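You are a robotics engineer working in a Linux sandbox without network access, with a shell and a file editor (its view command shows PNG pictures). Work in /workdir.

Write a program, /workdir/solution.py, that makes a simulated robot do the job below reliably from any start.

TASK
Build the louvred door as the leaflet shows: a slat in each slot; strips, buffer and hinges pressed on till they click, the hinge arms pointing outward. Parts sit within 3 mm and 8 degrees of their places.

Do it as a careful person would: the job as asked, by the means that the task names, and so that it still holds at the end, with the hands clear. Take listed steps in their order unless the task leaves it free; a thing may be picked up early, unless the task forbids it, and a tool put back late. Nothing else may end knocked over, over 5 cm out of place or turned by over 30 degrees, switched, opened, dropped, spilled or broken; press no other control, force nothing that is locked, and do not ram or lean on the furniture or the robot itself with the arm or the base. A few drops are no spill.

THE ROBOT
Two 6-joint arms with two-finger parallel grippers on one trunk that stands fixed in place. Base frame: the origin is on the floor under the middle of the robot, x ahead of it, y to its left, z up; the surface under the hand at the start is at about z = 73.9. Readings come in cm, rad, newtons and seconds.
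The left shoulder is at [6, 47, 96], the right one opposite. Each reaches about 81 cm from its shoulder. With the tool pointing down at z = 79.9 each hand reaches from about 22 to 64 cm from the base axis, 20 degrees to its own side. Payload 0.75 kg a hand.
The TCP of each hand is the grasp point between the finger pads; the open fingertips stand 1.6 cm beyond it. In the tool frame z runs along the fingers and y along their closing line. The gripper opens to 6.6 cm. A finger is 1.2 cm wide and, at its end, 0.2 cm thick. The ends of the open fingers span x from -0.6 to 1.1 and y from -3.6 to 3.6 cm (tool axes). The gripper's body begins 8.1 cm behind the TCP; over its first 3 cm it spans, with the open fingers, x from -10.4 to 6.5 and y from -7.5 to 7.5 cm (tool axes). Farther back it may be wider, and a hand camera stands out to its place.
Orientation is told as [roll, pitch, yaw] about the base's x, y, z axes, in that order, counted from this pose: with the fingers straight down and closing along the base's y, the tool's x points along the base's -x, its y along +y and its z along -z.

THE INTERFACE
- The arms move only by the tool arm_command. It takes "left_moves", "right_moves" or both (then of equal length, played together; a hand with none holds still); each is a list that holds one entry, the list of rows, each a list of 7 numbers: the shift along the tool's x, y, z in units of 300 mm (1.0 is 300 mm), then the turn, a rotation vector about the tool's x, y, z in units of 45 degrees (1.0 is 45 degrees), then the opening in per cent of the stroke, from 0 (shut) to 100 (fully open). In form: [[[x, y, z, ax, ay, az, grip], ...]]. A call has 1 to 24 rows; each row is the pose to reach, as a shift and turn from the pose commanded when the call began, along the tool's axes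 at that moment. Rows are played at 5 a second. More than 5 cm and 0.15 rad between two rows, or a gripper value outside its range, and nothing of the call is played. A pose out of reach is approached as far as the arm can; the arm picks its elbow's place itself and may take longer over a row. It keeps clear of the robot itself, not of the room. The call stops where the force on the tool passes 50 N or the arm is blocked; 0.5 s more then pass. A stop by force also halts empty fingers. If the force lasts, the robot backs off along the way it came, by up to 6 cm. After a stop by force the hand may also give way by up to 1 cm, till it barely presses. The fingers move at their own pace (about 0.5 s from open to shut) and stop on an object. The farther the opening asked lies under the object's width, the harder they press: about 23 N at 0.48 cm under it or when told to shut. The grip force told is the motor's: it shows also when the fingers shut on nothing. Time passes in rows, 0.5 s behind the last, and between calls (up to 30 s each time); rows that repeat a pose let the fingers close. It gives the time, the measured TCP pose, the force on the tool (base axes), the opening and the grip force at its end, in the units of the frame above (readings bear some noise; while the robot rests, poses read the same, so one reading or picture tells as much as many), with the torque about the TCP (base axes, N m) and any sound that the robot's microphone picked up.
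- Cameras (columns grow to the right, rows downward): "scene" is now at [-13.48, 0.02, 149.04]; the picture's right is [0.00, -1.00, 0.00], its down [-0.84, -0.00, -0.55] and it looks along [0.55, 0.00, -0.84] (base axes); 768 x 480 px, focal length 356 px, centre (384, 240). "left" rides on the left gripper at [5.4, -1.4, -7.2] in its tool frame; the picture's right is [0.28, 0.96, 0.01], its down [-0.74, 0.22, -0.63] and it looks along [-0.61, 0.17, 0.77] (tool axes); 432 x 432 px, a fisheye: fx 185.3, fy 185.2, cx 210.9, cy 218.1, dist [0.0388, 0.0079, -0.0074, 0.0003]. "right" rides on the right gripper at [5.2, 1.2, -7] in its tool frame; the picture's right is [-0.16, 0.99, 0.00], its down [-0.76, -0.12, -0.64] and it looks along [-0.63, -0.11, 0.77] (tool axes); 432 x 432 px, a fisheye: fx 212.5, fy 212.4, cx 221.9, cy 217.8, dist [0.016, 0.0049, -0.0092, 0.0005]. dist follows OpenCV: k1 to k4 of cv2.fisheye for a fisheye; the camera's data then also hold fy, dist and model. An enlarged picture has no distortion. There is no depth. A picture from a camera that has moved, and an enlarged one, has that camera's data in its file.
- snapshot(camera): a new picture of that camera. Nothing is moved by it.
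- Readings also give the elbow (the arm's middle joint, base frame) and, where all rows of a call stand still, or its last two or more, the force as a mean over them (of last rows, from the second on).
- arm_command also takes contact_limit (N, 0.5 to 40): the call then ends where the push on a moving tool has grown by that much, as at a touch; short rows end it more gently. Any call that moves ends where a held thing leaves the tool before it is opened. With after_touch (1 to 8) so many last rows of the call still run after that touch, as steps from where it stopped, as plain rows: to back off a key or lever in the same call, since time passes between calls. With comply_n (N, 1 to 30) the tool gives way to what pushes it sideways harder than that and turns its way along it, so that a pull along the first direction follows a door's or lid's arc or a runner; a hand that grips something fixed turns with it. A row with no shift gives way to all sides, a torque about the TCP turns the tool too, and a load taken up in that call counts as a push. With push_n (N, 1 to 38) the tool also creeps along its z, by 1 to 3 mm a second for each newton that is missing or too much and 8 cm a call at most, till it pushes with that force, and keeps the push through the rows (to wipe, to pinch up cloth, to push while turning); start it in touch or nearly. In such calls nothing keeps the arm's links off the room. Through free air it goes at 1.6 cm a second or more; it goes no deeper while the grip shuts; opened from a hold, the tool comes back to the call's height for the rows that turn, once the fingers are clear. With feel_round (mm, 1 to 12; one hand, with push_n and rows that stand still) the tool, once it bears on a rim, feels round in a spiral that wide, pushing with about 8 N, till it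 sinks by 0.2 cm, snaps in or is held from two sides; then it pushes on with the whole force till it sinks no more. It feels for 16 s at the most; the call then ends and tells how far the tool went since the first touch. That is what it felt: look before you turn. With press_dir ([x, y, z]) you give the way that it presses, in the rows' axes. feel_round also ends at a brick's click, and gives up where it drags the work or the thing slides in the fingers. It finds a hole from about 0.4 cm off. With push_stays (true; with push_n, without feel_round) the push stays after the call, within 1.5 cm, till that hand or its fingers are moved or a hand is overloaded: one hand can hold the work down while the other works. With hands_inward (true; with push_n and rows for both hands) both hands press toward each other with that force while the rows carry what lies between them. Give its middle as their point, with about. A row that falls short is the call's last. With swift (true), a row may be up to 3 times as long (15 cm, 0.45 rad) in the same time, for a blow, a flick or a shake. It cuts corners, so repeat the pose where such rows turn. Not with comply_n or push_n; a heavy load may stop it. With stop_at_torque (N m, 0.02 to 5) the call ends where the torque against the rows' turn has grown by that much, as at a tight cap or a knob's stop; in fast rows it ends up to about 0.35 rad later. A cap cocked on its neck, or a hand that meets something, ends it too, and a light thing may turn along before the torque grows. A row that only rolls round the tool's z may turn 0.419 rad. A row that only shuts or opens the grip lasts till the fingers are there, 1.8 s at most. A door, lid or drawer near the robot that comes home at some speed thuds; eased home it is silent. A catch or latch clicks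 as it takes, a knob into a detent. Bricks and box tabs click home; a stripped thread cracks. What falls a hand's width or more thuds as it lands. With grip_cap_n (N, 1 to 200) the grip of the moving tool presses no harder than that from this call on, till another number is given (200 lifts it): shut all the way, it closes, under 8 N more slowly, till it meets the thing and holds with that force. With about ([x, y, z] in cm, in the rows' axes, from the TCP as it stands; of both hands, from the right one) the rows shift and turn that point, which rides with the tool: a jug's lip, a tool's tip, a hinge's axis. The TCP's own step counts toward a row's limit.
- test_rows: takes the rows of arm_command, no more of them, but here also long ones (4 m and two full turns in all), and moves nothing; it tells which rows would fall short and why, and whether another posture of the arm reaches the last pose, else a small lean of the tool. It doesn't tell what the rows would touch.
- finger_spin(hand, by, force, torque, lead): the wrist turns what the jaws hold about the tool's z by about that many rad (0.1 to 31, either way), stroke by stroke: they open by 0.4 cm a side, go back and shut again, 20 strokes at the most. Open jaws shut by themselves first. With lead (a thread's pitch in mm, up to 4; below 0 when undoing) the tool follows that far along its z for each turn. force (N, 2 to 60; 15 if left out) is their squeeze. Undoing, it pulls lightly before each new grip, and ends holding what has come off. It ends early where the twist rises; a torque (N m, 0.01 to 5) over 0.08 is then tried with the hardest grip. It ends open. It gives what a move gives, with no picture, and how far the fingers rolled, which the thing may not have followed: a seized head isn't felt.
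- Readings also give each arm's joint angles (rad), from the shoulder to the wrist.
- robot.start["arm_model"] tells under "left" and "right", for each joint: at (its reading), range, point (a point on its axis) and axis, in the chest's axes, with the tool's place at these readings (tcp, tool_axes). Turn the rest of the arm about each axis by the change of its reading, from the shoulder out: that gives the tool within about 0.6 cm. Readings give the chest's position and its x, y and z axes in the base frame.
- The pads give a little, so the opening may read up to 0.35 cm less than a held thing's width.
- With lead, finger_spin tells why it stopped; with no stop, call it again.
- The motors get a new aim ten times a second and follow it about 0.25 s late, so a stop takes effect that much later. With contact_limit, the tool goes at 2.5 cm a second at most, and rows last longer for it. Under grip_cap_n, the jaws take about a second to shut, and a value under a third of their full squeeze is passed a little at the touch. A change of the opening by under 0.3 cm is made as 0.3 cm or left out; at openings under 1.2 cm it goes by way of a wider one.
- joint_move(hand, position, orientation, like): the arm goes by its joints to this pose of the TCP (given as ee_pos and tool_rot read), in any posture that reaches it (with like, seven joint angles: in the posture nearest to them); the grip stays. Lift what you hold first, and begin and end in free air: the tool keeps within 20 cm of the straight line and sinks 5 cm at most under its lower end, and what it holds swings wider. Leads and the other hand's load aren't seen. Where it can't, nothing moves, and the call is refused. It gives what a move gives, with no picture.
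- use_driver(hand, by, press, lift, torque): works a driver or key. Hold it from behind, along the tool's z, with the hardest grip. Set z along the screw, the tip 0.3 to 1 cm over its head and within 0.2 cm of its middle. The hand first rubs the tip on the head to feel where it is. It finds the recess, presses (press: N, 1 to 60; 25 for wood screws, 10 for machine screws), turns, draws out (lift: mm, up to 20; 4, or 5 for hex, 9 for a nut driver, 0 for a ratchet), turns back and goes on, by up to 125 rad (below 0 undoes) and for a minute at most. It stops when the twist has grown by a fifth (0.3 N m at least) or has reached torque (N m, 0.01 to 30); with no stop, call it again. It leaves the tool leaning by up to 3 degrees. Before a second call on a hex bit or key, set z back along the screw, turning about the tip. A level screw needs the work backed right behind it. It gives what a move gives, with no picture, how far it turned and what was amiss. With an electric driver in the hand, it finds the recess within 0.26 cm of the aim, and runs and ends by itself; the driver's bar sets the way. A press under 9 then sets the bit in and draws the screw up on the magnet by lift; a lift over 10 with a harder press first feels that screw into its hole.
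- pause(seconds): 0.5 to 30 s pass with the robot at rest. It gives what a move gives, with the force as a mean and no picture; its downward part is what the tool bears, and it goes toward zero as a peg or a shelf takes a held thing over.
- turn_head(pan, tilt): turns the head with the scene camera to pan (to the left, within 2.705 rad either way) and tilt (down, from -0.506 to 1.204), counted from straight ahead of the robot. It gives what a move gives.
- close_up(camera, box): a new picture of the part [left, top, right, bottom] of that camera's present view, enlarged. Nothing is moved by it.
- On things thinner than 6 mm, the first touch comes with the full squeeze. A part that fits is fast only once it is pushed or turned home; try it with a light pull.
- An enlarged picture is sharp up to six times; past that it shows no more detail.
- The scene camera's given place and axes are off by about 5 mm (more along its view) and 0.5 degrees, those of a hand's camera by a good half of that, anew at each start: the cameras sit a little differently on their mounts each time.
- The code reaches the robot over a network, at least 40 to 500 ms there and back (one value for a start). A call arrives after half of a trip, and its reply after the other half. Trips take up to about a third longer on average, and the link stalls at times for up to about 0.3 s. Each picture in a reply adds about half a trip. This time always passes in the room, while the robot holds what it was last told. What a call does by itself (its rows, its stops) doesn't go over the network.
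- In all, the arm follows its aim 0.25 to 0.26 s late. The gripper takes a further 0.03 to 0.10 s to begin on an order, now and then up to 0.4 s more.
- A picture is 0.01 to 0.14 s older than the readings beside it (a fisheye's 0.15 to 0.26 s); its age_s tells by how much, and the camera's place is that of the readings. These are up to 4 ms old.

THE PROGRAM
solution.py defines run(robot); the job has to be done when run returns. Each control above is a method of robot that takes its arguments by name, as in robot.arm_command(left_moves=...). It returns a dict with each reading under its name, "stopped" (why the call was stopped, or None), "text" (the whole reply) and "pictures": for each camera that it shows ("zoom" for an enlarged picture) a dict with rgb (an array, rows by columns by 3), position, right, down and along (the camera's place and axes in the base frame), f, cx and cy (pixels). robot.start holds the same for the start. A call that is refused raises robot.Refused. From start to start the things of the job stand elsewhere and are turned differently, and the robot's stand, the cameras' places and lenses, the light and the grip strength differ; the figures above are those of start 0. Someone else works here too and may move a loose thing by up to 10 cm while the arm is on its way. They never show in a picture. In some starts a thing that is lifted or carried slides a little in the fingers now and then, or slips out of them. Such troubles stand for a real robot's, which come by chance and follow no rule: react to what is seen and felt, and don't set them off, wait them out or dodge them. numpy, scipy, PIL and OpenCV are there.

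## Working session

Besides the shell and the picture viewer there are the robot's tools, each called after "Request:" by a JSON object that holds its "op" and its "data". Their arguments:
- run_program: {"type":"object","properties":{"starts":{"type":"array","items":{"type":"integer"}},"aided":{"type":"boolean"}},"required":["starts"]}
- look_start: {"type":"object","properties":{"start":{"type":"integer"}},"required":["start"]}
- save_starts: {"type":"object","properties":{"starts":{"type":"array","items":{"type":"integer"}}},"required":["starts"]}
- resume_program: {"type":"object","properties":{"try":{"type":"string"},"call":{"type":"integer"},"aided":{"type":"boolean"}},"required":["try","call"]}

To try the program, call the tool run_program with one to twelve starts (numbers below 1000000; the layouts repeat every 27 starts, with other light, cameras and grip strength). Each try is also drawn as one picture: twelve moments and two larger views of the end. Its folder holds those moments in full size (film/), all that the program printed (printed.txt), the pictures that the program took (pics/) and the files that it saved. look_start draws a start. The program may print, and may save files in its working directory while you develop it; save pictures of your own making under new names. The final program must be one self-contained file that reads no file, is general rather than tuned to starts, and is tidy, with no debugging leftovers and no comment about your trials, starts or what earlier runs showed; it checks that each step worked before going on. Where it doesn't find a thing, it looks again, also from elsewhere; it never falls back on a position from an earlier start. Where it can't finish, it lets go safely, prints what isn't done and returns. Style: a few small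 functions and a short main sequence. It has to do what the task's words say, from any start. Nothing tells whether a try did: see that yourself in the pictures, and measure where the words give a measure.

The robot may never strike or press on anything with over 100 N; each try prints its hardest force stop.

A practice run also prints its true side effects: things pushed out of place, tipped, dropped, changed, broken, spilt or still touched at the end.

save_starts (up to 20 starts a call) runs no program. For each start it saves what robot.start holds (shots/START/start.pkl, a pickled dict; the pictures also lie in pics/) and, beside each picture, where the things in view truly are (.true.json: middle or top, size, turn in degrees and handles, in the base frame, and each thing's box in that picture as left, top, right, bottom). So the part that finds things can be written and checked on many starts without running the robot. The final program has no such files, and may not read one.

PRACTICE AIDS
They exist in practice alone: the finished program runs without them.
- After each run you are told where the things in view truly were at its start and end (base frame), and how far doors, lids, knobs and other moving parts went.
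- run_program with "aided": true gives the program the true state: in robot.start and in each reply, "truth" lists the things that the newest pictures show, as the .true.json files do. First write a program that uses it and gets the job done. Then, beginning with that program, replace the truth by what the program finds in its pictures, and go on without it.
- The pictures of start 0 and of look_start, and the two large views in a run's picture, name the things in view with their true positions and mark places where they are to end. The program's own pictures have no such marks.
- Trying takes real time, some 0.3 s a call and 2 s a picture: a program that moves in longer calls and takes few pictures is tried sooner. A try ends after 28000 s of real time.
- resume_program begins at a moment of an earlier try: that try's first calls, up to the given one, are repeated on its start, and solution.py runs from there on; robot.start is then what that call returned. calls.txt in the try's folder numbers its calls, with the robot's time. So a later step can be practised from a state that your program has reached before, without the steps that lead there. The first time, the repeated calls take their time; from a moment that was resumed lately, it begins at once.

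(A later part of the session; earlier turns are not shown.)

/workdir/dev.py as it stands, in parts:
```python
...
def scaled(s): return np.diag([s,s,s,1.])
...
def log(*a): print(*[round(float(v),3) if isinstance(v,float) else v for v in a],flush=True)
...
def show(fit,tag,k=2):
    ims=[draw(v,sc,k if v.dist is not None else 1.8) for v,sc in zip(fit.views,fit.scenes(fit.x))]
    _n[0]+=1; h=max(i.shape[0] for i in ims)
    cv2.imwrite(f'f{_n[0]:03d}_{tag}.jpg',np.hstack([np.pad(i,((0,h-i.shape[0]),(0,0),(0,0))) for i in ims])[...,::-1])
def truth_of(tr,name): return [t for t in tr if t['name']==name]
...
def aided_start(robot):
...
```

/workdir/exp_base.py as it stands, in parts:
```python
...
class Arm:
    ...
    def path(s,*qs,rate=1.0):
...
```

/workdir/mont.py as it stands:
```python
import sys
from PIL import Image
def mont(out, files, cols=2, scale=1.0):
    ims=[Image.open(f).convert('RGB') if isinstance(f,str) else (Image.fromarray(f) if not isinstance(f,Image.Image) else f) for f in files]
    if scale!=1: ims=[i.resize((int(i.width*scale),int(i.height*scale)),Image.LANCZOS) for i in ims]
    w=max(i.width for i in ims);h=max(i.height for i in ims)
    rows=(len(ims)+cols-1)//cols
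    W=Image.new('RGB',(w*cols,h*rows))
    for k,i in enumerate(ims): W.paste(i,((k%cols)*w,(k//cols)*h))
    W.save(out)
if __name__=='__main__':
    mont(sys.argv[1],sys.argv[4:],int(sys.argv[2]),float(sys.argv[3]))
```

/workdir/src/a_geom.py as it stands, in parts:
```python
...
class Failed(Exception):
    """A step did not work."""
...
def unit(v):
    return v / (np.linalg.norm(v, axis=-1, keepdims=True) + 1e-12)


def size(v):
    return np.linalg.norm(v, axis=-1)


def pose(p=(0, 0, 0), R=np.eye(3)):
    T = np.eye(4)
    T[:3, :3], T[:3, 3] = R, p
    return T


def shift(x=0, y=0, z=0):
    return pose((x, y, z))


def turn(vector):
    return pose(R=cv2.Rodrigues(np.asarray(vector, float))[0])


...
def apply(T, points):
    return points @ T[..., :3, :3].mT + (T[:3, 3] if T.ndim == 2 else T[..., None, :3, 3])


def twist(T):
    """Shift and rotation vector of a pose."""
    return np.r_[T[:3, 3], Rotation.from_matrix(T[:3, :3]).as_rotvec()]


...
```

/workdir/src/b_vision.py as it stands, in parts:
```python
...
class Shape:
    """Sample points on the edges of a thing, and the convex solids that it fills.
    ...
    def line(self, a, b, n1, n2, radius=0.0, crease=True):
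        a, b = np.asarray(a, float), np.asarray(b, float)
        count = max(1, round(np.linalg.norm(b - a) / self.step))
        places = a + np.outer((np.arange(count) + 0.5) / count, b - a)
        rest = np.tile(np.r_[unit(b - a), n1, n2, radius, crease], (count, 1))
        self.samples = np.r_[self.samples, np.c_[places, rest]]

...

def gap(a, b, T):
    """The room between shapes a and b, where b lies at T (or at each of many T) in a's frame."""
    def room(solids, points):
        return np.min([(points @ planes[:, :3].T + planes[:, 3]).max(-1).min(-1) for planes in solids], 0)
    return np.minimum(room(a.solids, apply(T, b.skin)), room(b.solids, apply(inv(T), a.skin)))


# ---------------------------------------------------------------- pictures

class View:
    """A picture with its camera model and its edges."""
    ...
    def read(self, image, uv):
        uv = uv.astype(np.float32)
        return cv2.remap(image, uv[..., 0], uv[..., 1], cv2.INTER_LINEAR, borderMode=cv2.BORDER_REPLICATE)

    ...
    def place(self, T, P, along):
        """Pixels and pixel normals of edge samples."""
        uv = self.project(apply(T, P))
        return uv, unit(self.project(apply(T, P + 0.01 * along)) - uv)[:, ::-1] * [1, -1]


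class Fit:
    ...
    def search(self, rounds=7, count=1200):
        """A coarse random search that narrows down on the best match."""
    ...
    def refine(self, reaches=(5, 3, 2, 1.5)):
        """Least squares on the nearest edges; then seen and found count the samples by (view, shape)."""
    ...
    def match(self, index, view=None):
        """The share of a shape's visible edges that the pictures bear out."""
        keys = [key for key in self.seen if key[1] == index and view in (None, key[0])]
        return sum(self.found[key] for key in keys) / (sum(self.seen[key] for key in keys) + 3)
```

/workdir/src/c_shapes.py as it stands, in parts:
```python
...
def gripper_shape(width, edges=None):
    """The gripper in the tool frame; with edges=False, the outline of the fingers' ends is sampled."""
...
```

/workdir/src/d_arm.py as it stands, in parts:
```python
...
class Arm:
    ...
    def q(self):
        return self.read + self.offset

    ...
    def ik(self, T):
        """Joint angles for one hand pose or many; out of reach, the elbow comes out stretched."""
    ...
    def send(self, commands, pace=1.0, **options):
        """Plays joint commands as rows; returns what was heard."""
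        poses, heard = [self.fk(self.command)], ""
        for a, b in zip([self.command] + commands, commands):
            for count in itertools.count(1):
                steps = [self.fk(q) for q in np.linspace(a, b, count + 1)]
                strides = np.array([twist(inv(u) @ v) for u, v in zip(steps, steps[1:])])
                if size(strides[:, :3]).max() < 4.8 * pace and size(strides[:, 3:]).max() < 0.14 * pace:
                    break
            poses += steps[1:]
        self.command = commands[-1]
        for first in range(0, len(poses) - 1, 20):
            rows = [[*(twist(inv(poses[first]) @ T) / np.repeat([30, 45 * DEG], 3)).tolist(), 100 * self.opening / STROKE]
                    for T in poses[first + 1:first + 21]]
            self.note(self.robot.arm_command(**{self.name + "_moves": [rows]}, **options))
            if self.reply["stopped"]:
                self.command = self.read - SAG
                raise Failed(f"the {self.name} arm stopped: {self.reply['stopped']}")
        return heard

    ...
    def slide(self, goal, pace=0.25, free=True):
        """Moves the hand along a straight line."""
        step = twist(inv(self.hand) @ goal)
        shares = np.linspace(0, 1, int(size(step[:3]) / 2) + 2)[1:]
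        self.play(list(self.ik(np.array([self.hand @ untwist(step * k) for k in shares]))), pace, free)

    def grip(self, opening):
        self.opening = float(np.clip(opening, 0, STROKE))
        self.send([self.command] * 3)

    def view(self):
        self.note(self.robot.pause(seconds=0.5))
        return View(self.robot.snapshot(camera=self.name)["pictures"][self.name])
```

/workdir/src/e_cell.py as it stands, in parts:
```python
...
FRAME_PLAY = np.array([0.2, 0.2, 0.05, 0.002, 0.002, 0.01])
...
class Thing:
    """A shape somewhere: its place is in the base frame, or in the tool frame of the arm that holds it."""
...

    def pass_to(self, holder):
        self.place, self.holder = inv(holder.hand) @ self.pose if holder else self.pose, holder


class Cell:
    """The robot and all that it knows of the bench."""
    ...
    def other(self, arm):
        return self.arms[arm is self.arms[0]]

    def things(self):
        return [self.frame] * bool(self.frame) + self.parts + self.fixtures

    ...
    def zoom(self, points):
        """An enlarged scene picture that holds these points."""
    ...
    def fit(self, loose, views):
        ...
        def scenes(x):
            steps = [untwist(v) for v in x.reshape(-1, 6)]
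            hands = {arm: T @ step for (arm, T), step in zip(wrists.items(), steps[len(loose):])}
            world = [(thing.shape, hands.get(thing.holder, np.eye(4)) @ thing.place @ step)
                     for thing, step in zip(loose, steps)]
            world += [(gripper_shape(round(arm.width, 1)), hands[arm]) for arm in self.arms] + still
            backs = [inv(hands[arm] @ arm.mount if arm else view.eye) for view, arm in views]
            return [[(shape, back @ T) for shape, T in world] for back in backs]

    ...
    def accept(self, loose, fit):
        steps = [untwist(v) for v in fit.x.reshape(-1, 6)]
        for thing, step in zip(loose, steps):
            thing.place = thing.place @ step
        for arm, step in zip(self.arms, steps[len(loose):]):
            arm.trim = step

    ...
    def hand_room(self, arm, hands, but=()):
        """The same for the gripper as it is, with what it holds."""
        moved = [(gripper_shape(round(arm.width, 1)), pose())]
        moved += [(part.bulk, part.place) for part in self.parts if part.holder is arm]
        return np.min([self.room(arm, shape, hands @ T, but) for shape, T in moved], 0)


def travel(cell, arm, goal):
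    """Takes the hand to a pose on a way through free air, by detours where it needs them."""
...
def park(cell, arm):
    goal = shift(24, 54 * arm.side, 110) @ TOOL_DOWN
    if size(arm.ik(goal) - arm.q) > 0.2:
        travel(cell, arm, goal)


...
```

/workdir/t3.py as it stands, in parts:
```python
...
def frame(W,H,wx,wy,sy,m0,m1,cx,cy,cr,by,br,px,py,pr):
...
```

```bash
cd /workdir && cat > src/f_plan.py <<'EOF'
# ---------------------------------------------------------------- grasps and their choice

HAND_OVER_COST = 3.0


class Kind:
    """A kind of part. Its grasps are tool poses in the part's frame, by [symmetry, grasp]."""

    def __init__(self, name, shape, scale, symmetries, holds, spare):
        self.name, self.shape, self.symmetries, self.spare = name, shape.scaled(scale), np.array(symmetries), spare
        found = []
        for (y, z, width, cost), pitch in holds:
            for flip in (90, -90)[:1 + (len(symmetries) == 1)]:
                grasp = shift(0, y * scale, z * scale) @ turn(X * pitch * DEG) @ turn(Z * flip * DEG) @ TOOL_DOWN @ pose(-PINCH)
                if gap(self.shape, gripper_shape(round(width * scale + 1.2, 1)), grasp) > 0.15:
                    found.append((grasp, round(width * scale, 1), cost + 0.8 * np.sin(pitch * DEG) ** 2))
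        grasps, self.widths, self.costs = map(np.array, zip(*found))
        self.grasps = self.symmetries[:, None] @ grasps

    def swap_costs(self, grasp):
        """What it costs to take the part by each grasp from a hand that holds it by this one."""
        hand = gripper_shape(round(self.widths.min() + 0.8, 1))
        room = gap(hand, hand, inv(grasp) @ self.grasps)
        crossed = 1 - (self.grasps[..., :3, 1] @ grasp[:3, 1]) ** 2
        return np.where(room > 0.4, HAND_OVER_COST + 1 / room.clip(0.4) + 0.3 * crossed, np.inf)

    @functools.cached_property
    def swaps(self):
        return np.array([self.swap_costs(grasp).min(0) for grasp in self.grasps[0]])


def kinds_of_kit(scale):
    """A hold is a pinch point (y, z), the part's width there and a cost, with a pitch about the closing line."""
    def holds(points, pitches):
        return list(itertools.product(points, pitches))

    leans, all_round = (-52, -45, -30, -15, 0, 15, 30, 45, 52), range(-165, 181, 15)
    halves = [turn(axis * np.pi) for axis in (0 * Z, Z, X, Y)]
    slat = holds([(y, 0.8, 0.6, y * y / 20) for y in (-5, -2.5, 0, 2.5, 5)], leans)
    strip = holds([(y, 0.9, 1.5, y * y / 20) for y in (-11, -8, -5, -2.5, 0, 2.5, 5, 8, 11)], leans + (180,))
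    hinge = holds([(y, 2.2, 1.56, y * y / 10) for y in (0, 1.3, 2.6, 3.9)] + [(0, -0.7, 2.56, 1)], all_round)
    buffer = holds([(0, 0.75, 1.6, 0), (0, -0.7, 1.0, 0.5)], all_round)
    return {"slat": Kind("slat", SLAT, scale, halves, slat, 1.6),
            "strip": Kind("strip", STRIP, scale, halves[:2], strip, 1.6),
            "hinge": Kind("hinge", HINGE, scale, halves[:1], hinge, 1.6),
            "buffer": Kind("buffer", BUFFER, scale, [turn(Z * a * DEG) for a in all_round], buffer, 1.6)}


def seats(scale):
    """The places of the parts in the frame, in the leaflet's order."""
    def at(x, y, z=0):
        return pose(np.array([x, y, z]) * scale)

    return ([("slat", at(10.5 - SLOT_PITCH * k, 0, -1.5) @ turn(Y * SLOT_LEAN)) for k in range(8)]
            + [("strip", at(0, y) @ turn(Z * np.pi / 2)) for y in (-7.8, 7.8)]
            + [("hinge", at(x, 10.3)) for x in (-10.5, 10.5)] + [("buffer", at(0, -10.3))])


def backed(T, way):
    """Poses moved by a vector, or each by its own."""
    T = T.copy()
    T[..., :3, 3] += way
    return T


def reach_costs(cell, arm, hands, way, width, but):
    """What it costs to bring the hand to each pose from the side that way points to."""
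    margin = np.minimum(arm.margin(hands), arm.margin(backed(hands, 4 * way)))
    room = np.zeros(margin.shape)
    if np.any(margin > 0.03):
        room[margin > 0.03] = cell.room(arm, gripper_shape(round(width, 1)), hands[margin > 0.03], but)
    return np.where(room > 0.05, 0.15 / margin.clip(0.03) + 0.3 / room.clip(0.05), np.inf)


def seat_costs(cell, arm, part, seat, grasps):
    goal = cell.frame.pose @ seat @ shift(z=1.0 if part.kind.name == "slat" else 0.3)
    return reach_costs(cell, arm, goal @ grasps, goal[:3, 2], part.kind.widths[0] + 0.6, [part])


def pick_costs(cell, arm, part):
    hands = part.pose @ part.kind.grasps
    return reach_costs(cell, arm, hands, Z, part.kind.widths[0] + part.kind.spare, [part]) + 4 * hands[..., 2, 1] ** 2


def costs_to_go(cell, part, seat):
    """For each arm and grasp, what it costs from there to seat the part, hand-overs included."""
    kind = part.kind
    direct = {arm: seat_costs(cell, arm, part, seat, kind.grasps).min(0) + 2 * kind.costs for arm in cell.arms}
    costs = direct
    for _ in range(3):
        costs = {arm: np.minimum(direct[arm], kind.costs + (kind.swaps + costs[cell.other(arm)]).min(1))
                 for arm in cell.arms}
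    return costs


def cheapest(costs):
    """The index of the least cost."""
    if not np.isfinite(costs).any():
        raise Failed("no grasp reaches")
    return np.unravel_index(np.argmin(costs), np.shape(costs))


EOF
cat >> dev.py <<'EOF'
def truth_parts(cell,tr):
    k=cell.scale; K=cell.kinds; out=[]
    rack=truth_of(tr,'slat rack')
    for t in tr:
        C=pose(t['centre']);Yw=turn(Z*t['yaw']*DEG)
        if t['name']=='louvre slat': out.append(Thing(K['slat'].shape,C@turn(Z*rack[0]['yaw']*DEG),K['slat']))
        if t['name']=='cover strip': out.append(Thing(K['strip'].shape,C@Yw@turn(Z*np.pi/2)@shift(z=-.8*k),K['strip']))
        if t['name']=='door hinge': out.append(Thing(K['hinge'].shape,C@Yw@turn(-X*min(t['tilt'],38)*DEG)@shift(0,-1.73*k,-.88*k),K['hinge']))
        if t['name']=='door buffer': out.append(Thing(K['buffer'].shape,C@Yw@turn(X*np.pi/2)@shift(z=-.35*k),K['buffer']))
        if t['name'] in('hinge holder','slat rack'):
            a,b,c=np.array(t['size'])/2
            if t['tilt'] in range(45,135): a,c=c,a
            cell.fixtures.append(Thing(Shape().box((-a,a),(-b,b),(-c,c)),C@Yw))
    return out
class Dummy:
    def __init__(s,start): s.start=start
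def offline_cell(s):
    cell=Cell(Dummy(pickle.load(open(f'/workdir/shots/{s}/start.pkl','rb'))))
    tr=json.load(open(glob.glob(f'/workdir/shots/{s}/pics/*scene.true.json')[0]))['things']
    t=truth_of(tr,'door frame')[0]; k=cell.scale=(t['size'][0]+t['size'][1])/57.6; cell.table=t['foot_top_z'][0]
    cell.frame=Thing(FRAME.scaled(k),shift(*t['centre'][:2],t['foot_top_z'][0]+3.4*k)@turn(Z*t['yaw']*DEG))
    for a in cell.arms: a.read=a.ik(shift(24,54*a.side,110)@TOOL_DOWN)
    cell.kinds=kinds_of_kit(k); cell.parts=truth_parts(cell,tr); cell.truth=tr
    return cell
def gname(kind,j):
    g=kind.grasps[0,j]; p=apply(g,PINCH); z=g[:3,2]
    return 'y%.1f,z%.1f,p%.0f'%(p[1],p[2],np.arctan2(z[1],-z[2])/DEG)
EOF
cat > t10.py <<'EOF'
from dev import *
for s in map(int,sys.argv[1:]):
    cell=offline_cell(s); t0=time.time(); out=[]
    for name,seat in seats(cell.scale):
        c=[p for p in cell.parts if p.kind.name==name and not getattr(p,'done',0)]
        if not c: out.append(name+'?'); continue
        part=c[0]; K=part.kind
        V=costs_to_go(cell,part,seat)
        pc=np.array([pick_costs(cell,a,part) for a in cell.arms]); sc=np.array([seat_costs(cell,a,part,seat,K.grasps)+2*K.costs for a in cell.arms])
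        tot=pc+np.array([V[a] for a in cell.arms])[:,None]
        f=lambda c:'LR'[np.unravel_index(np.argmin(c),c.shape)[0]]+'%.0f'%c.min()
        out.append(f"{name[:2]}:{f(pc+K.costs)}>{f(sc)}={tot.min():.0f}")
        part.place=cell.frame.pose@seat; part.done=1
    print(s,twist(cell.frame.pose)[[0,1,5]].round(1),' '.join(out),'%.0fs'%(time.time()-t0),flush=True)
EOF
python3 t10.py 0 1 2 3 4 5 6 7 8 9 > o1 & python3 t10.py 10 11 12 13 14 15 16 17 18 19 > o2; wait; cat o1 o2
```

```text
Traceback (most recent call last):
  File "/workdir/t10.py", line 8, in <module>
    V=costs_to_go(cell,part,seat)
  File "/workdir/src/f_plan.py", line 88, in costs_to_go
    direct = {arm: seat_costs(cell, arm, part, seat, kind.grasps).min(0) + 2 * kind.costs for arm in cell.arms}
                   ~~~~~~~~~~^^^^^^^^^^^^^^^^^^^^^^^^^^^^^^^^^^^^
  File "/workdir/src/f_plan.py", line 77, in seat_costs
    return reach_costs(cell, arm, goal @ grasps, goal[:3, 2], part.kind.widths[0] + 0.6, [part])
  File "/workdir/src/f_plan.py", line 68, in reach_costs
    margin = np.minimum(arm.margin(hands), arm.margin(backed(hands, 4 * way)))
                        ~~~~~~~~~~^^^^^^^
  File "/workdir/src/d_arm.py", line 60, in margin
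    read = self.ik(T) - self.offset
           ~~~~~~~^^^
  File "/workdir/src/d_arm.py", line 54, in ik
    M = Rotation.from_euler("ZY", np.stack([pan, lift + elbow], -1)).as_matrix().mT @ T[..., :3, :3]
        ~~~~~~~~~~~~~~~~~~~^^^^^^^^^^^^^^^^^^^^^^^^^^^^^^^^^^^^^^^^^
  File "scipy/spatial/transform/_rotation.pyx", line 1428, in scipy.spatial.transform._rotation.Rotation.from_euler
  File "scipy/spatial/transform/_rotation.pyx", line 541, in scipy.spatial.transform._rotation._format_angles
ValueError: Expected `angles` to be at most 2-dimensional with width equal to number of axes specified, got (4, 43, 2) for shape
Traceback (most recent call last):
  File "/workdir/t10.py", line 8, in <module>
    V=costs_to_go(cell,part,seat)
  File "/workdir/src/f_plan.py", line 88, in costs_to_go
    direct = {arm: seat_costs(cell, arm, part, seat, kind.grasps).min(0) + 2 * kind.costs for arm in cell.arms}
                   ~~~~~~~~~~^^^^^^^^^^^^^^^^^^^^^^^^^^^^^^^^^^^^
  File "/workdir/src/f_plan.py", line 77, in seat_costs
    return reach_costs(cell, arm, goal @ grasps, goal[:3, 2], part.kind.widths[0] + 0.6, [part])
  File "/workdir/src/f_plan.py", line 68, in reach_costs
    margin = np.minimum(arm.margin(hands), arm.margin(backed(hands, 4 * way)))
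                        ~~~~~~~~~~^^^^^^^
  File "/workdir/src/d_arm.py", line 60, in margin
    read = self.ik(T) - self.offset
           ~~~~~~~^^^
  File "/workdir/src/d_arm.py", line 54, in ik
    M = Rotation.from_euler("ZY", np.stack([pan, lift + elbow], -1)).as_matrix().mT @ T[..., :3, :3]
        ~~~~~~~~~~~~~~~~~~~^^^^^^^^^^^^^^^^^^^^^^^^^^^^^^^^^^^^^^^^^
  File "scipy/spatial/transform/_rotation.pyx", line 1428, in scipy.spatial.transform._rotation.Rotation.from_euler
  File "scipy/spatial/transform/_rotation.pyx", line 541, in scipy.spatial.transform._rotation._format_angles
ValueError: Expected `angles` to be at most 2-dimensional with width equal to number of axes specified, got (4, 43, 2) for shape
```

```bash
cd /workdir && cat > ed.py <<'EOF'
def sub(f,*pairs):
    f='/workdir/'+f; s=open(f).read()
    for a,b in zip(pairs[::2],pairs[1::2]):
        assert s.count(a)==1,(s.count(a),a)
        s=s.replace(a,b)
    open(f,'w').write(s)
def setdef(f,name,new):
    """replace a def/class (at any indent) by new text"""
    import re
    f='/workdir/'+f; L=open(f).read().split('\n')
    i=[k for k,l in enumerate(L) if re.match(r'\s*(def|class) '+name+r'[\(:]',l)]; assert len(i)==1,(name,i); i=i[0]
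    ind=len(L[i])-len(L[i].lstrip()); j=i+1
    while j<len(L) and (not L[j].strip() or len(L[j])-len(L[j].lstrip())>ind): j+=1
    while not L[j-1].strip(): j-=1
    if not new:
        while j<len(L)-1 and not L[j].strip(): j+=1
    L[i:j]=new.strip('\n').split('\n') if new else []
    open(f,'w').write('\n'.join(L))
EOF
python3 - <<'EOF'
from ed import *
sub('src/d_arm.py','''        M = Rotation.from_euler("ZY", np.stack([pan, lift + elbow], -1)).as_matrix().mT @ T[..., :3, :3]
''','''        forearm = Rotation.from_euler("ZY", np.c_[pan.ravel(), (lift + elbow).ravel()]).as_matrix()
        M = forearm.reshape(*pan.shape, 3, 3).mT @ T[..., :3, :3]
''')
EOF
export OMP_NUM_THREADS=1; python3 t10.py 0 1 2 3 4 5 6 7 8 9 > o1 & python3 t10.py 10 11 12 13 14 15 16 17 18 19 > o2; wait; cat o1 o2
```

```text
0 [45.3 -2.9 -1.8] sl:L1>R2=7 sl:L1>R1=6 sl:L1>R1=6 sl:L1>R1=6 sl:L1>R1=6 sl:L1>R1=6 sl:L1>R1=6 sl:L1>R1=5 st:R1>R1=2 st:R2>R1=3 hi:R0>L1=7 hi:R0>R1=1 bu:R2>R1=4 28s
1 [39.7 12.3  0. ] sl:L1>Linf=inf sl:L1>L5=13 sl:L1>L3=5 sl:L1>L2=3 sl:L1>L2=2 sl:L1>L1=2 sl:L1>L1=2 sl:L1>L1=2 st:R1>L1=3 st:R1>L1=8 hi:Linf>L1=inf hi:R1>L1=7 bu:R2>L1=8 27s
2 [44.5 -3.1 -1.5] sl:L1>R2=7 sl:L1>R1=5 sl:L1>R1=5 sl:L1>R1=5 sl:L1>R1=5 sl:L1>R1=5 sl:L1>R1=6 sl:L1>R1=6 st:R1>R1=2 st:R1>R2=3 hi:R1>L1=14 hi:R1>R1=1 bu:R2>R1=4 27s
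3 [38.6  0.6 -0.3] sl:L1>Linf=inf sl:L1>R4=8 sl:L1>R3=8 sl:L1>R3=7 sl:L1>R2=7 sl:L1>R2=5 sl:L1>R2=4 sl:L1>R2=3 st:R1>R1=2 st:R1>L1=7 hi:R0>L0=2 hi:R0>L1=2 bu:R2>R1=4 29s
4 [41.4 -1.5  0.1] sl:L1>Linf=inf sl:L1>Linf=inf sl:L1>Linf=inf sl:L1>L7=8 sl:L1>L3=4 sl:L1>L3=4 sl:L1>L3=4 sl:L1>R2=3 st:R1>R1=2 st:R1>L1=3 hi:R1>L0=2 hi:R0>L1=7 bu:R6>R1=7 28s
5 [41.3  8.8 -3.1] sl:L1>Linf=inf sl:L1>L1=2 sl:L1>L1=2 sl:L1>L1=2 sl:L1>L1=2 sl:L1>L1=2 sl:L1>L1=2 sl:L1>L1=2 st:R1>L1=7 st:R1>L1=2 hi:R0>L2=4 hi:R0>R1=1 bu:Linf>L1=inf 28s
6 [38.4 -6.8 -1.4] sl:L1>R2=7 sl:L1>R1=5 sl:L1>R1=5 sl:L1>R1=5 sl:L1>R1=5 sl:L1>R1=5 sl:L1>R1=5 sl:L1>R1=5 st:R1>R1=1 st:R1>R1=2 hi:R3>L1=4 hi:R1>R1=10 bu:R2>R1=8 29s
10 [42.2  2.1 -1.5] sl:L1>R2=7 sl:L1>R1=6 sl:L1>R1=6 sl:L1>R1=6 sl:L1>R1=6 sl:L1>R1=6 sl:L1>R1=4 sl:L1>R2=3 st:R1>L1=2 st:R1>L1=4 hi:R1>L1=14 hi:R0>R1=1 bu:Linf>L1=inf 29s
11 [40.   1.6 -1.6] sl:L1>R3=8 sl:L1>R1=6 sl:L1>R1=6 sl:L1>R1=6 sl:L1>R1=6 sl:L1>R1=6 sl:L1>R1=4 sl:L1>R2=2 st:R1>L1=2 st:R1>L1=3 hi:R0>L1=6 hi:R1>R1=1 bu:R2>L1=8 28s
12 [48.   3.8  3.1] sl:L1>R2=3 sl:L1>L1=2 sl:L1>L1=2 sl:L1>L1=2 sl:L1>L1=2 sl:L1>L1=2 sl:L1>L1=2 sl:L1>L1=2 st:Linf>L1=inf st:R1>R1=2 hi:R0>R2=10 hi:R0>R1=1 bu:R2>L1=inf 28s
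13 [38.7 -9.8 -1.5] sl:L1>R2=7 sl:L1>R1=6 sl:L1>R1=6 sl:L1>R1=6 sl:L1>R1=6 sl:L1>R1=6 sl:L1>R1=6 sl:L1>R1=6 st:R1>R1=1 st:R1>R1=2 hi:R0>L1=2 hi:R1>R1=1 bu:R3>R1=13 29s
14 [40.7  7.   3. ] sl:L1>Linf=inf sl:L1>L1=2 sl:L1>L1=2 sl:L1>L1=2 sl:L1>L1=2 sl:L1>L1=2 sl:L1>L1=2 sl:L1>L1=2 st:R4>L1=8 st:R1>R1=2 hi:R0>R1=2 hi:R0>R1=1 bu:R2>L1=7 29s
15 [43.6  1.  -3. ] sl:L1>R4=4 sl:L1>R1=2 sl:L1>R1=2 sl:L1>R1=2 sl:L1>R1=2 sl:L1>R1=2 sl:L1>R2=2 sl:L1>L2=3 st:R1>L1=5 st:R1>R1=2 hi:R1>R2=11 hi:R0>R1=1 bu:R2>L1=9 28s
16 [41.1 10.6 -1.5] sl:L1>R3=8 sl:L1>R1=6 sl:L1>R1=6 sl:L1>R1=5 sl:L1>R2=4 sl:L1>L2=2 sl:L1>L1=2 sl:L1>L1=2 st:R1>L1=3 st:R1>L1=7 hi:R1>L1=6 hi:R1>R2=2 bu:R2>L1=6 28s
17 [44.2  2.8 -1.7] sl:L1>R3=8 sl:L1>R1=6 sl:L1>R1=6 sl:L1>R1=6 sl:L1>R1=6 sl:L1>R1=6 sl:L1>R2=4 sl:L1>L2=3 st:R1>L1=2 st:R1>L2=4 hi:R0>L1=6 hi:R2>R1=11 bu:R6>L1=12 29sTraceback (most recent call last):
  File "/workdir/t10.py", line 3, in <module>
    cell=offline_cell(s); t0=time.time(); out=[]
  File "/workdir/dev.py", line 79, in offline_cell
    cell.kinds=kinds_of_kit(k); cell.parts=truth_parts(cell,tr); cell.truth=tr
                                           ~~~~~~~~~~~^^^^^^^^^
  File "/workdir/dev.py", line 62, in truth_parts
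    if t['name']=='louvre slat': out.append(Thing(K['slat'].shape,C@turn(Z*rack[0]['yaw']*DEG),K['slat']))
                                                                           ~~~~^^^
IndexError: list index out of range
Traceback (most recent call last):
  File "/workdir/t10.py", line 3, in <module>
    cell=offline_cell(s); t0=time.time(); out=[]
  File "/workdir/dev.py", line 79, in offline_cell
    cell.kinds=kinds_of_kit(k); cell.parts=truth_parts(cell,tr); cell.truth=tr
                                           ~~~~~~~~~~~^^^^^^^^^
  File "/workdir/dev.py", line 62, in truth_parts
    if t['name']=='louvre slat': out.append(Thing(K['slat'].shape,C@turn(Z*rack[0]['yaw']*DEG),K['slat']))
                                                                           ~~~~^^^
IndexError: list index out of range
```

```bash
cd /workdir && python3 - <<'EOF'
from ed import *
setdef('src/b_vision.py','gap','''
def gap(a, b, T):
    """The room between shapes a and b, where b lies at T (or at each of many T) in a's frame."""
    def room(solids, points):
        flat = np.c_[points.reshape(-1, 3), np.ones(points.size // 3)].T.astype(np.float32, order="C")
        least = np.min([(planes.astype(np.float32) @ flat).max(0) for planes in solids], 0)
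        return least.reshape(points.shape[:-1]).min(-1)

    return np.minimum(room(a.solids, apply(T, b.skin)), room(b.solids, apply(inv(T), a.skin)))
''')
setdef('src/f_plan.py','Kind','''
class Kind:
    """A kind of part. Its grasps are tool poses in the part's frame, by [symmetry, grasp]."""

    def __init__(self, name, shape, scale, symmetries, holds):
        self.name, self.shape, self.symmetries = name, shape.scaled(scale), np.array(symmetries)
        found = []
        for (point, R, width, cost), flip in itertools.product(holds, (90, -90)[:1 + (len(symmetries) == 1)]):
            grasp = pose(np.multiply(point, scale)) @ R @ turn(Z * flip * DEG) @ TOOL_DOWN @ pose(-PINCH)
            if gap(self.shape, gripper_shape(round(width * scale + 1, 1)), grasp) > 0.3:
                found.append((grasp, round(width * scale, 1), cost))
        grasps, self.widths, self.costs = map(np.array, zip(*found))
        self.grasps = self.symmetries[:, None] @ grasps

    def for_grasps(self, function):
        """function(grasps, their width) for all grasps."""
        values = np.zeros(self.grasps.shape[:2])
        for width in np.unique(self.widths):
            values[:, self.widths == width] = function(self.grasps[:, self.widths == width], width)
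        return values

    def swap_costs(self, held, held_width):
        """What it costs to take the part by each grasp from a hand that holds it so."""
        giver = gripper_shape(round(held_width + 0.8, 1))
        room = self.for_grasps(lambda grasps, width: gap(giver, gripper_shape(width + 0.8), inv(held) @ grasps))
        return np.where(room > 0.3, HAND_OVER_COST + 1 / room.clip(0.3), np.inf)

    @functools.cached_property
    def swaps(self):
        return np.array([self.swap_costs(*held).min(0) for held in zip(self.grasps[0], self.widths)])
''')
setdef('src/f_plan.py','kinds_of_kit','''
def kinds_of_kit(scale):
    def holds(across, width, points, pitches, cost=0.0):
        """Pinches across one of the part's axes, pitched about it; off the middle or leaning, they cost more."""
        R = {"x": pose(), "y": turn(Z * np.pi / 2), "z": turn(-Y * np.pi / 2)}[across]
        return [(p, R @ turn(X * a * DEG), width, cost + p[1] ** 2 / 20 + 0.8 * np.sin(a * DEG) ** 2)
                for p in points for a in pitches]

    leans, all_round = (-52, -45, -30, -15, 0, 15, 30, 45, 52), range(-165, 181, 15)
    halves = [turn(axis * np.pi) for axis in (0 * Z, Z, X, Y)]
    slat = (holds("x", 0.6, [(0, y, 0.8) for y in (-5, -2.5, 0, 2.5, 5)], leans)
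            + holds("z", 3.2, [(0.2, y, 0) for y in (-2.5, 0, 2.5)], leans[2:-2], 1.0))
    strip = holds("x", 1.5, [(0, y, 0.9) for y in (-11, -8, -5, -2.5, 0, 2.5, 5, 8, 11)], leans + (180,))
    hinge = (holds("x", 1.56, [(0, y, 2.2) for y in (0, 1.3, 2.6, 3.9)], all_round)
             + holds("x", 2.56, [(0, 0, -0.7)], (-150, 150, 180), 0.5)
             + holds("y", 2.56, [(0, 0, -0.6)], (-150, 150, 180), 0.5)
             + holds("y", 5.4, [(0, 1.95, 2.2)], leans, 1.5))
    buffer = (holds("x", 1.6, [(0, 0, 0.75)], all_round) + holds("x", 1.0, [(0, 0, -0.8)], all_round, 0.5)
              + holds("z", 2.9, [(0.1, 0, 0.35)], (0,), 1.5))
    return {"slat": Kind("slat", SLAT, scale, halves, slat),
            "strip": Kind("strip", STRIP, scale, halves[:2], strip),
            "hinge": Kind("hinge", HINGE, scale, halves[:1], hinge),
            "buffer": Kind("buffer", BUFFER, scale, [turn(Z * a * DEG) for a in all_round], buffer)}
''')
setdef('src/f_plan.py','seat_costs','''
def seat_costs(cell, arm, part, seat, grasps, width):
    goal = cell.frame.pose @ seat @ shift(z=1.0 if part.kind.name == "slat" else 0.3)
    return reach_costs(cell, arm, goal @ grasps, goal[:3, 2], width + 0.3, [part])
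''')
setdef('src/f_plan.py','pick_costs','''
def pick_costs(cell, arm, part):
    def costs(grasps, width):
        hands = part.pose @ grasps
        return reach_costs(cell, arm, hands, Z, min(width + SPARE, STROKE), [part]) + 6 * hands[..., 2, 1] ** 2

    return part.kind.for_grasps(costs)
''')
sub('src/f_plan.py','HAND_OVER_COST = 3.0\n','HAND_OVER_COST = 3.0\nSPARE = 1.4\n',
'''    direct = {arm: seat_costs(cell, arm, part, seat, kind.grasps).min(0) + 2 * kind.costs for arm in cell.arms}
''','''    direct = {arm: kind.for_grasps(functools.partial(seat_costs, cell, arm, part, seat)).min(0) + 2 * kind.costs
              for arm in cell.arms}
''')
sub('t10.py',"seat_costs(cell,a,part,seat,K.grasps)","K.for_grasps(functools.partial(seat_costs,cell,a,part,seat))")
sub('dev.py',"rack=truth_of(tr,'slat rack')","sl=np.array([t['centre'] for t in truth_of(tr,'louvre slat')]); rack=truth_of(tr,'slat rack') or [dict(yaw=np.arctan2(*(sl[-1]-sl[0])[1::-1])/DEG)]",
"return 'y%.1f,z%.1f,p%.0f'%(p[1],p[2],np.arctan2(z[1],-z[2])/DEG)","return 'w%.1f at %s z%s x%s'%(kind.widths[j],p.round(1),z.round(1),g[:3,0].round(1))")
EOF
export OMP_NUM_THREADS=1; python3 t10.py 0 1 3 4 5 7 8 9 > o1 & python3 t10.py 10 12 13 14 17 18 19 > o2; wait; cat o1 o2
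```

```text
0 [45.3 -2.9 -1.8] sl:L1>R2=6 sl:L1>R1=6 sl:L1>R1=6 sl:L1>R1=6 sl:L1>R1=5 sl:L1>R1=6 sl:L1>R1=6 sl:L1>R1=4 st:R1>R1=2 st:R2>R1=3 hi:R0>L1=7 hi:R0>R1=1 bu:R2>R1=4 3s
1 [39.7 12.3  0. ] sl:L1>L3=11 sl:L1>L3=6 sl:L1>L3=4 sl:L1>L2=2 sl:L1>L1=2 sl:L1>L1=2 sl:L1>L1=2 sl:L1>L1=2 st:R1>L1=3 st:R1>L1=7 hi:R4>L1=14 hi:R1>L1=6 bu:R2>L1=8 3s
3 [38.6  0.6 -0.3] sl:L1>L3=8 sl:L1>L3=8 sl:L1>R3=7 sl:L1>R2=7 sl:L1>R2=7 sl:L1>R2=4 sl:L1>R2=3 sl:L1>R1=3 st:R1>R1=2 st:R1>L1=7 hi:R0>L0=2 hi:R0>L1=2 bu:R2>R1=4 3s
4 [41.4 -1.5  0.1] sl:L1>R3=8 sl:L1>R3=8 sl:L1>R3=8 sl:L1>R3=6 sl:L1>L3=4 sl:L1>L2=3 sl:L1>L2=3 sl:L1>R2=2 st:R1>R1=2 st:R1>L1=3 hi:R1>L0=2 hi:R0>L1=6 bu:R5>R1=7 3s
5 [41.3  8.8 -3.1] sl:L1>L3=8 sl:L1>L1=1 sl:L1>L1=1 sl:L1>L1=2 sl:L1>L1=2 sl:L1>L1=2 sl:L1>L1=2 sl:L1>L1=2 st:R1>L1=7 st:R1>L1=2 hi:R0>L2=4 hi:R0>R1=1 bu:R4>L1=10 3s
7 [38.5  1.7 -1.8] sl:L1>R2=7 sl:L1>R1=6 sl:L1>R1=6 sl:L1>R1=6 sl:L1>R1=5 sl:L1>R1=4 sl:L1>R1=3 sl:L0>R1=2 st:R1>L1=2 st:R1>R1=2 hi:R0>L1=6 hi:R0>R1=1 bu:R2>L1=9 3s
8 [41.6 -1.  -1.6] sl:L1>R2=6 sl:L1>R1=6 sl:L1>R1=6 sl:L1>R1=6 sl:L1>R1=6 sl:L1>R1=6 sl:L1>R1=6 sl:L1>R1=4 st:R2>R1=3 st:R1>R1=3 hi:R0>L1=6 hi:R1>R1=1 bu:R2>R1=4 3s
9 [47.  -8.  -1.6] sl:L1>R1=6 sl:L1>R1=5 sl:L1>R1=5 sl:L1>R1=5 sl:L1>R1=5 sl:L1>R1=5 sl:L1>R1=5 sl:L1>R1=6 st:R1>R1=1 st:R1>R1=3 hi:R1>L2=15 hi:R0>R1=1 bu:R2>R1=5 2s
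10 [42.2  2.1 -1.5] sl:L1>R1=6 sl:L1>R1=5 sl:L1>R1=5 sl:L1>R1=5 sl:L1>R1=5 sl:L1>R1=6 sl:L1>R1=3 sl:L1>R1=2 st:R1>L1=2 st:R1>L1=4 hi:R1>L1=13 hi:R0>R1=1 bu:Linf>L1=inf 3s
12 [48.   3.8  3.1] sl:L1>R1=2 sl:L1>L1=1 sl:L1>L1=1 sl:L1>L1=1 sl:L1>L1=2 sl:L1>L1=2 sl:L1>L1=2 sl:L1>L1=2 st:Linf>L1=inf st:R1>R1=2 hi:R0>R2=10 hi:R0>R1=1 bu:R2>L1=9 3s
13 [38.7 -9.8 -1.5] sl:L1>R1=6 sl:L1>R1=5 sl:L1>R1=5 sl:L1>R1=5 sl:L1>R1=5 sl:L1>R1=5 sl:L1>R1=5 sl:L1>R1=5 st:R1>R1=1 st:R1>R1=2 hi:R0>L1=2 hi:R1>R1=1 bu:R3>R1=12 3s
14 [40.7  7.   3. ] sl:L1>L3=11 sl:L1>L1=1 sl:L1>L1=1 sl:L1>L1=1 sl:L1>L1=1 sl:L1>L1=1 sl:L1>L1=1 sl:L1>L1=1 st:R4>L1=8 st:R1>R1=2 hi:R0>R1=2 hi:R0>R1=1 bu:R2>L1=7 3s
17 [44.2  2.8 -1.7] sl:L1>R2=6 sl:L1>R1=6 sl:L1>R1=6 sl:L1>R1=6 sl:L1>R1=6 sl:L1>R1=5 sl:L1>R2=4 sl:L1>L2=3 st:R1>L1=2 st:R1>L2=4 hi:R0>L1=6 hi:R2>R1=11 bu:Linf>L1=inf 3s
18 [39.5 -8.  -0.3] sl:L1>R3=8 sl:L1>R2=6 sl:L1>R2=6 sl:L1>R1=6 sl:L1>R1=6 sl:L1>R1=6 sl:L1>R1=6 sl:L0>R1=5 st:R1>R1=2 st:R1>L1=2 hi:R0>L1=1 hi:R0>R1=2 bu:R2>R1=4 3s
19 [43.  -6.7  2.8] sl:L1>L2=2 sl:L1>L1=2 sl:L1>R1=2 sl:L1>R1=2 sl:L1>R1=2 sl:L1>R1=2 sl:L1>R1=3 sl:L1>R1=5 st:R1>L1=4 st:R1>R1=1 hi:R0>R1=1 hi:R0>R0=1 bu:R2>L1=9 3s
```

```bash
cd /workdir && cat > t11.py <<'EOF'
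from dev import *
ims=[]
for s in (10,12,17,4,5,14):
    cell=offline_cell(s); im=np.full((520,560,3),255,np.uint8)
    px=lambda P:np.c_[(20-P[:,1])*7,(85-P[:,0])*7].astype(np.int32)
    for t in cell.things():
        cv2.polylines(im,[cv2.convexHull(px(apply(t.pose,t.shape.skin)))],True,(255,0,0) if t.kind else (0,0,0))
        if t.kind and t.kind.name!='slat':
            d=t.pose[:3,3]-cell.arms[1].shoulder
            if size(d[:2])>62: print(s,t.kind.name,t.pose[:3,3].round(1),'dist %.1f'%size(d[:2]),'axis to radial %.0f'%(np.arccos(abs(unit(d[:2])@unit(t.pose[:2,2 if t.kind.name=='buffer' else 1])))/DEG))
    for r in (60,70,75): cv2.circle(im,tuple(px(cell.arms[1].shoulder[None])[0].tolist()),r*7,(0,160,0))
    cv2.putText(im,str(s),(5,20),0,.7,(0,0,0)); ims.append(im)
mont('v/a.png',ims,3,.8)
EOF
python3 t11.py
```

```text
10 buffer [59.4 -3.7 75. ] dist 68.7 axis to radial 44
12 strip [ 70.3 -20.3  74.3] dist 69.6 axis to radial 66
17 hinge [ 67.6 -32.6  74.5] dist 63.3 axis to radial 62
4 buffer [ 68.  -38.2  75.7] dist 62.6 axis to radial 65
5 buffer [ 66.6 -22.5  75. ] dist 65.4 axis to radial 82
14 strip [62.1 -9.8 74.8] dist 67.3 axis to radial 51
```

View /workdir/v/a.png

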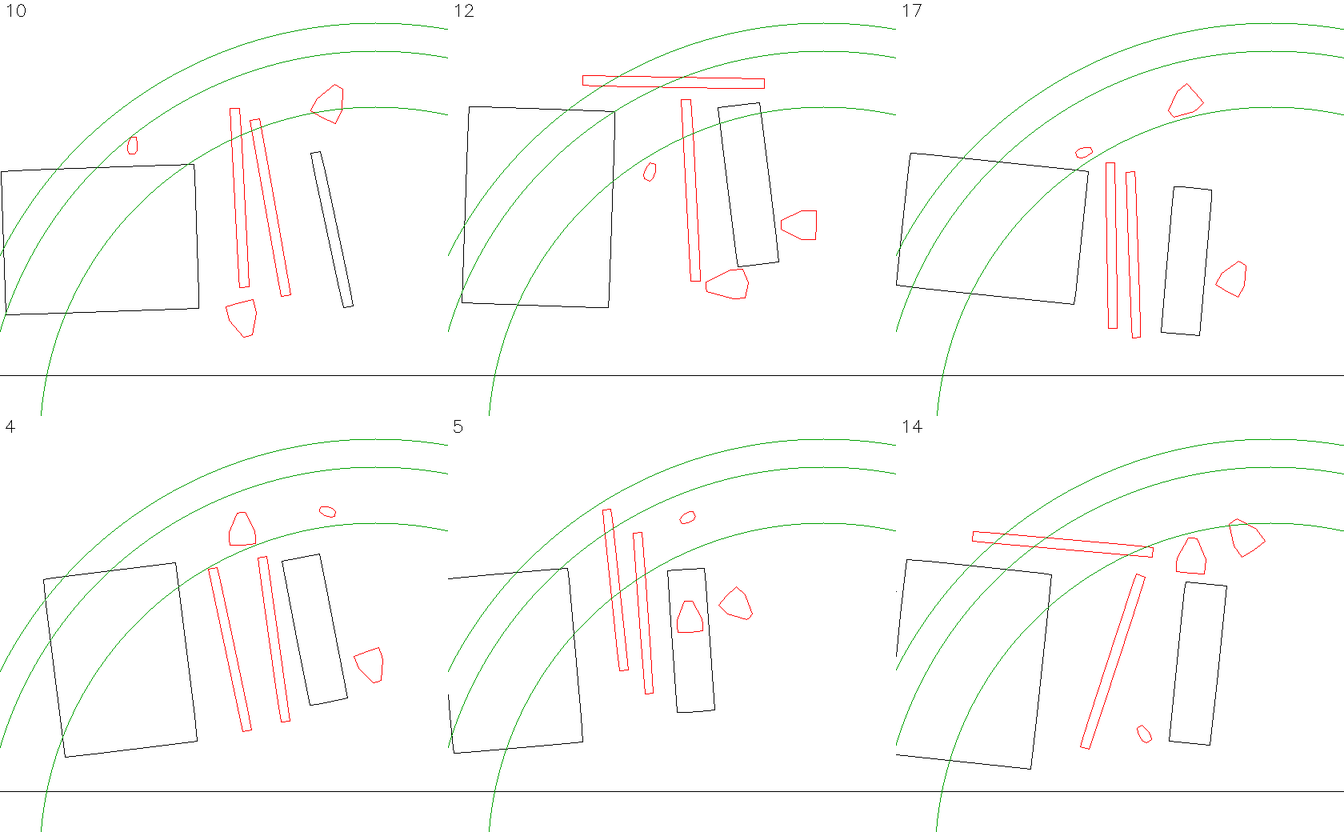

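```bash
cd /workdir
python3 - <<'EOF'
from ed import *
sub('src/e_cell.py','''    def pass_to(self, holder):''','''    def nudged(self, step):
        """Its place after a step about its origin (base axes), or about the pinch point (tool axes) if held."""
        pivot = PINCH if self.holder else self.place[:3, 3]
        return pose(pivot) @ step @ pose(-pivot) @ self.place

    def pass_to(self, holder):''',
'@ thing.place @ step)\n','@ thing.nudged(step))\n',
'thing.place = thing.place @ step','thing.place = thing.nudged(step)')
sub('src/d_arm.py','''            if self.reply["stopped"]:''','''            trace(self)
            if self.reply["stopped"]:''')
EOF
cat > src/h_skills.py <<'EOF'
# ---------------------------------------------------------------- handling

LYING_PLAY = np.array([0.3, 0.3, 0.15, 0.015, 0.015, 0.03])
HELD_PLAY = np.array([0.25, 0.03, 0.25, 0.03, 0.06, 0.02])


def look(cell, loose, arms, tag=""):
    """Measures the loose things anew with these hands' cameras and the scene camera; tells how well the first fits."""
    first = next(iter(loose))
    views = [(arm.view(), arm) for arm in arms] + [(cell.zoom(apply(first.pose, first.shape.skin)), None)]
    fit = max(cell.fit(loose, views).refine(), cell.fit(loose, views).search().refine(), key=lambda f: f.score)
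    show(fit, tag)
    log("look", tag, {k: "%d/%d" % (fit.found[k], fit.seen[k]) for k in fit.seen}, *fit.x.reshape(-1, 6)[:len(loose)])
    cell.accept(loose, fit)
    return fit.match(0)


def approach(arm, goal, way, distances):
    """Nears a hand pose along one line, in steps that each make good the last one's error."""
    for distance in distances:
        arm.slide(backed(goal, way * distance))
        log("   err", distance, twist(inv(backed(goal, way * distance)) @ arm.hand))


def close_on(arm, part, grasp, width):
    arm.grip(0)
    log("closed", arm.width, width)
    if not width - 0.45 < arm.width < width + 0.5:
        raise Failed(f"the {part.kind.name} is not between the {arm.name} fingers")
    part.holder, part.place = arm, inv(grasp)


def pick(cell, part, to_go):
    side, symmetry, index = cheapest([pick_costs(cell, arm, part) + to_go[arm] for arm in cell.arms])
    arm, grasp, width = cell.arms[side], part.kind.grasps[symmetry, index], part.kind.widths[index]
    log("pick", arm.name, gname(part.kind, index))
    park(cell, cell.other(arm))
    arm.grip(width + SPARE)
    travel(cell, arm, backed(part.pose @ grasp, 4 * Z))
    look(cell, {part: LYING_PLAY}, [arm], "pick")
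    approach(arm, part.pose @ grasp, Z, (2, 0.4, 0))
    close_on(arm, part, grasp, width)
    arm.slide(backed(arm.hand, 5 * Z))
    look(cell, {part: HELD_PLAY}, [arm], "lifted")


def meeting_place(cell, part, grasp):
    """A pose of the part in free air at which both hands reach their grasps with ease."""
    giver, taker = part.holder, cell.other(part.holder)
    places = np.tile(np.eye(4), (3000, 1, 1))
    places[:, :3, :3] = Rotation.random(len(places), RANDOM).as_matrix()
    places[:, :3, 3] = RANDOM.uniform((30, -8, 90), (42, 8, 102), (len(places), 3))
    places = places @ inv(grasp)
    costs = np.zeros(len(places))
    for arm, hands in ((giver, places @ inv(part.place)), (taker, places @ grasp), (taker, places @ grasp @ shift(z=-6))):
        margin = arm.margin(hands)
        costs += np.where(margin > 0.1, 1 / margin.clip(0.1), np.inf) + 2 * arm.side * hands[:, 1, 2]
        costs += 0.3 * np.abs(arm.ik(hands)[:, 3:] - [0, 1.3, arm.q[5]]).sum(1)
    for i in np.argsort(costs)[:np.isfinite(costs).sum()]:
        if min(cell.hand_room(giver, places[[i]] @ inv(part.place)), cell.room(giver, gripper_shape(3), places[[i]] @ grasp)) > 4:
            return places[i]
    raise Failed("there is no place for a hand-over")


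def hand_over(cell, part, grasp, width):
    giver, taker = part.holder, cell.other(part.holder)
    park(cell, taker)
    travel(cell, giver, meeting_place(cell, part, grasp) @ inv(part.place))
    taker.grip(width + SPARE)
    travel(cell, taker, part.pose @ grasp @ shift(z=-5))
    look(cell, {part: HELD_PLAY / 2}, cell.arms, "meet")
    goal = part.pose @ grasp
    approach(taker, goal, -goal[:3, 2], (2, 0.4, 0))
    close_on(taker, part, grasp, width)
    giver.grip(giver.width + SPARE)
    giver.slide(giver.hand @ shift(z=-5))
    look(cell, {part: HELD_PLAY}, cell.arms, "taken")
    park(cell, giver)


def bring(cell, part, seat):
    """Picks the part up and passes it between the hands till one can seat it; returns the seat as it is turned then."""
    kind, to_go = part.kind, costs_to_go(cell, part, seat)
    if not part.holder:
        pick(cell, part, to_go)
    for _ in range(5):
        arm, held = part.holder, inv(part.place)
        like = cheapest(np.abs(kind.grasps - held).sum((2, 3)))[1]
        direct = seat_costs(cell, arm, part, seat, kind.symmetries @ held, kind.widths[like]) + kind.costs[like]
        swaps = kind.swap_costs(held, kind.widths[like]) + to_go[cell.other(arm)]
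        if direct.min() < swaps.min():
            return seat @ kind.symmetries[np.argmin(direct)]
        symmetry, index = cheapest(swaps)
        log("swap", gname(kind, index))
        hand_over(cell, part, kind.grasps[symmetry, index], kind.widths[index])
    raise Failed(f"no hand can seat the {kind.name}")


EOF
cat >> dev.py <<'EOF'
TRACE=[]
def trace(arm):
    r=arm.reply; n=arm.name
    TRACE.append((n,arm.command.copy(),arm.read.copy(),r.get(n+'_mean force',r[n+'_contact_force']),r[n+'_moment'],r['clock']))
    extra=[l for l in r['text'].split('\n') if not l.startswith(('left','right','clock','chest','head'))]
    if extra: log('   TEXT',extra,[k for k in r if not k.startswith(('left','right'))])
def force(arm): return np.array(arm.reply.get(arm.name+'_mean force',arm.reply[arm.name+'_contact_force']))
def true_in_frame(cell,name):
    tr=cell.robot.snapshot(camera='scene')['truth']; t=truth_of(tr,'door frame')[0]; k=cell.scale
    F=shift(*t['centre'][:2],t['foot_top_z'][0]+3.4*k)@turn(Z*t['yaw']*DEG)
    log('TRUE frame',t['centre'],t['yaw'],[(p.round(1).tolist(),u['tilt']) for u in truth_of(tr,name) for p in [apply(inv(F),np.array(u['centre']))/k] if abs(p[0])<17 and abs(p[1])<13])
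EOF
cat > solution.py <<'EOF'
import sys; sys.path.insert(0,'/workdir')
from dev import *
def run(robot):
    t=time.time()
    cell=aided_start(robot)
    cell.kinds=kinds_of_kit(cell.scale); cell.parts=truth_parts(cell,cell.truth)
    slats=[p for p in cell.parts if p.kind.name=='slat']
    for part,(name,seat) in zip(slats[:3],seats(cell.scale)):
        turned=bring(cell,part,seat); arm=part.holder
        goal=lambda:cell.frame.pose@turned@inv(part.place)
        way=(cell.frame.pose@seat)[:3,2]
        travel(cell,arm,backed(goal(),way*7))
        approach(arm,goal(),way,(5.5,))
        look(cell,{part:HELD_PLAY/2,cell.frame:FRAME_PLAY},[arm],'hover')
        approach(arm,goal(),way,(4.6,4.1))
        look(cell,{part:HELD_PLAY/2,cell.frame:FRAME_PLAY},[arm],'near')
        rel=lambda:twist(inv(cell.frame.pose@seat)@part.pose@inv(turned)@seat)
        log('rel',rel(),force(arm))
        for d in (3.2,2.4,1.5):
            arm.slide(backed(goal(),way*d),free=False); log('rel',d,rel(),force(arm))
        look(cell,{part:HELD_PLAY/2,cell.frame:FRAME_PLAY},[arm],'in')
        arm.grip(1.3)
        arm.slide(backed(arm.hand,way*5))
        part.holder,part.place=None,cell.frame.pose@seat
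        park(cell,arm)
        true_in_frame(cell,'louvre slat')
    pickle.dump(TRACE,open('trace.pkl','wb')); log(time.time()-t,time.process_time())
EOF
```

```text
(no output)
```

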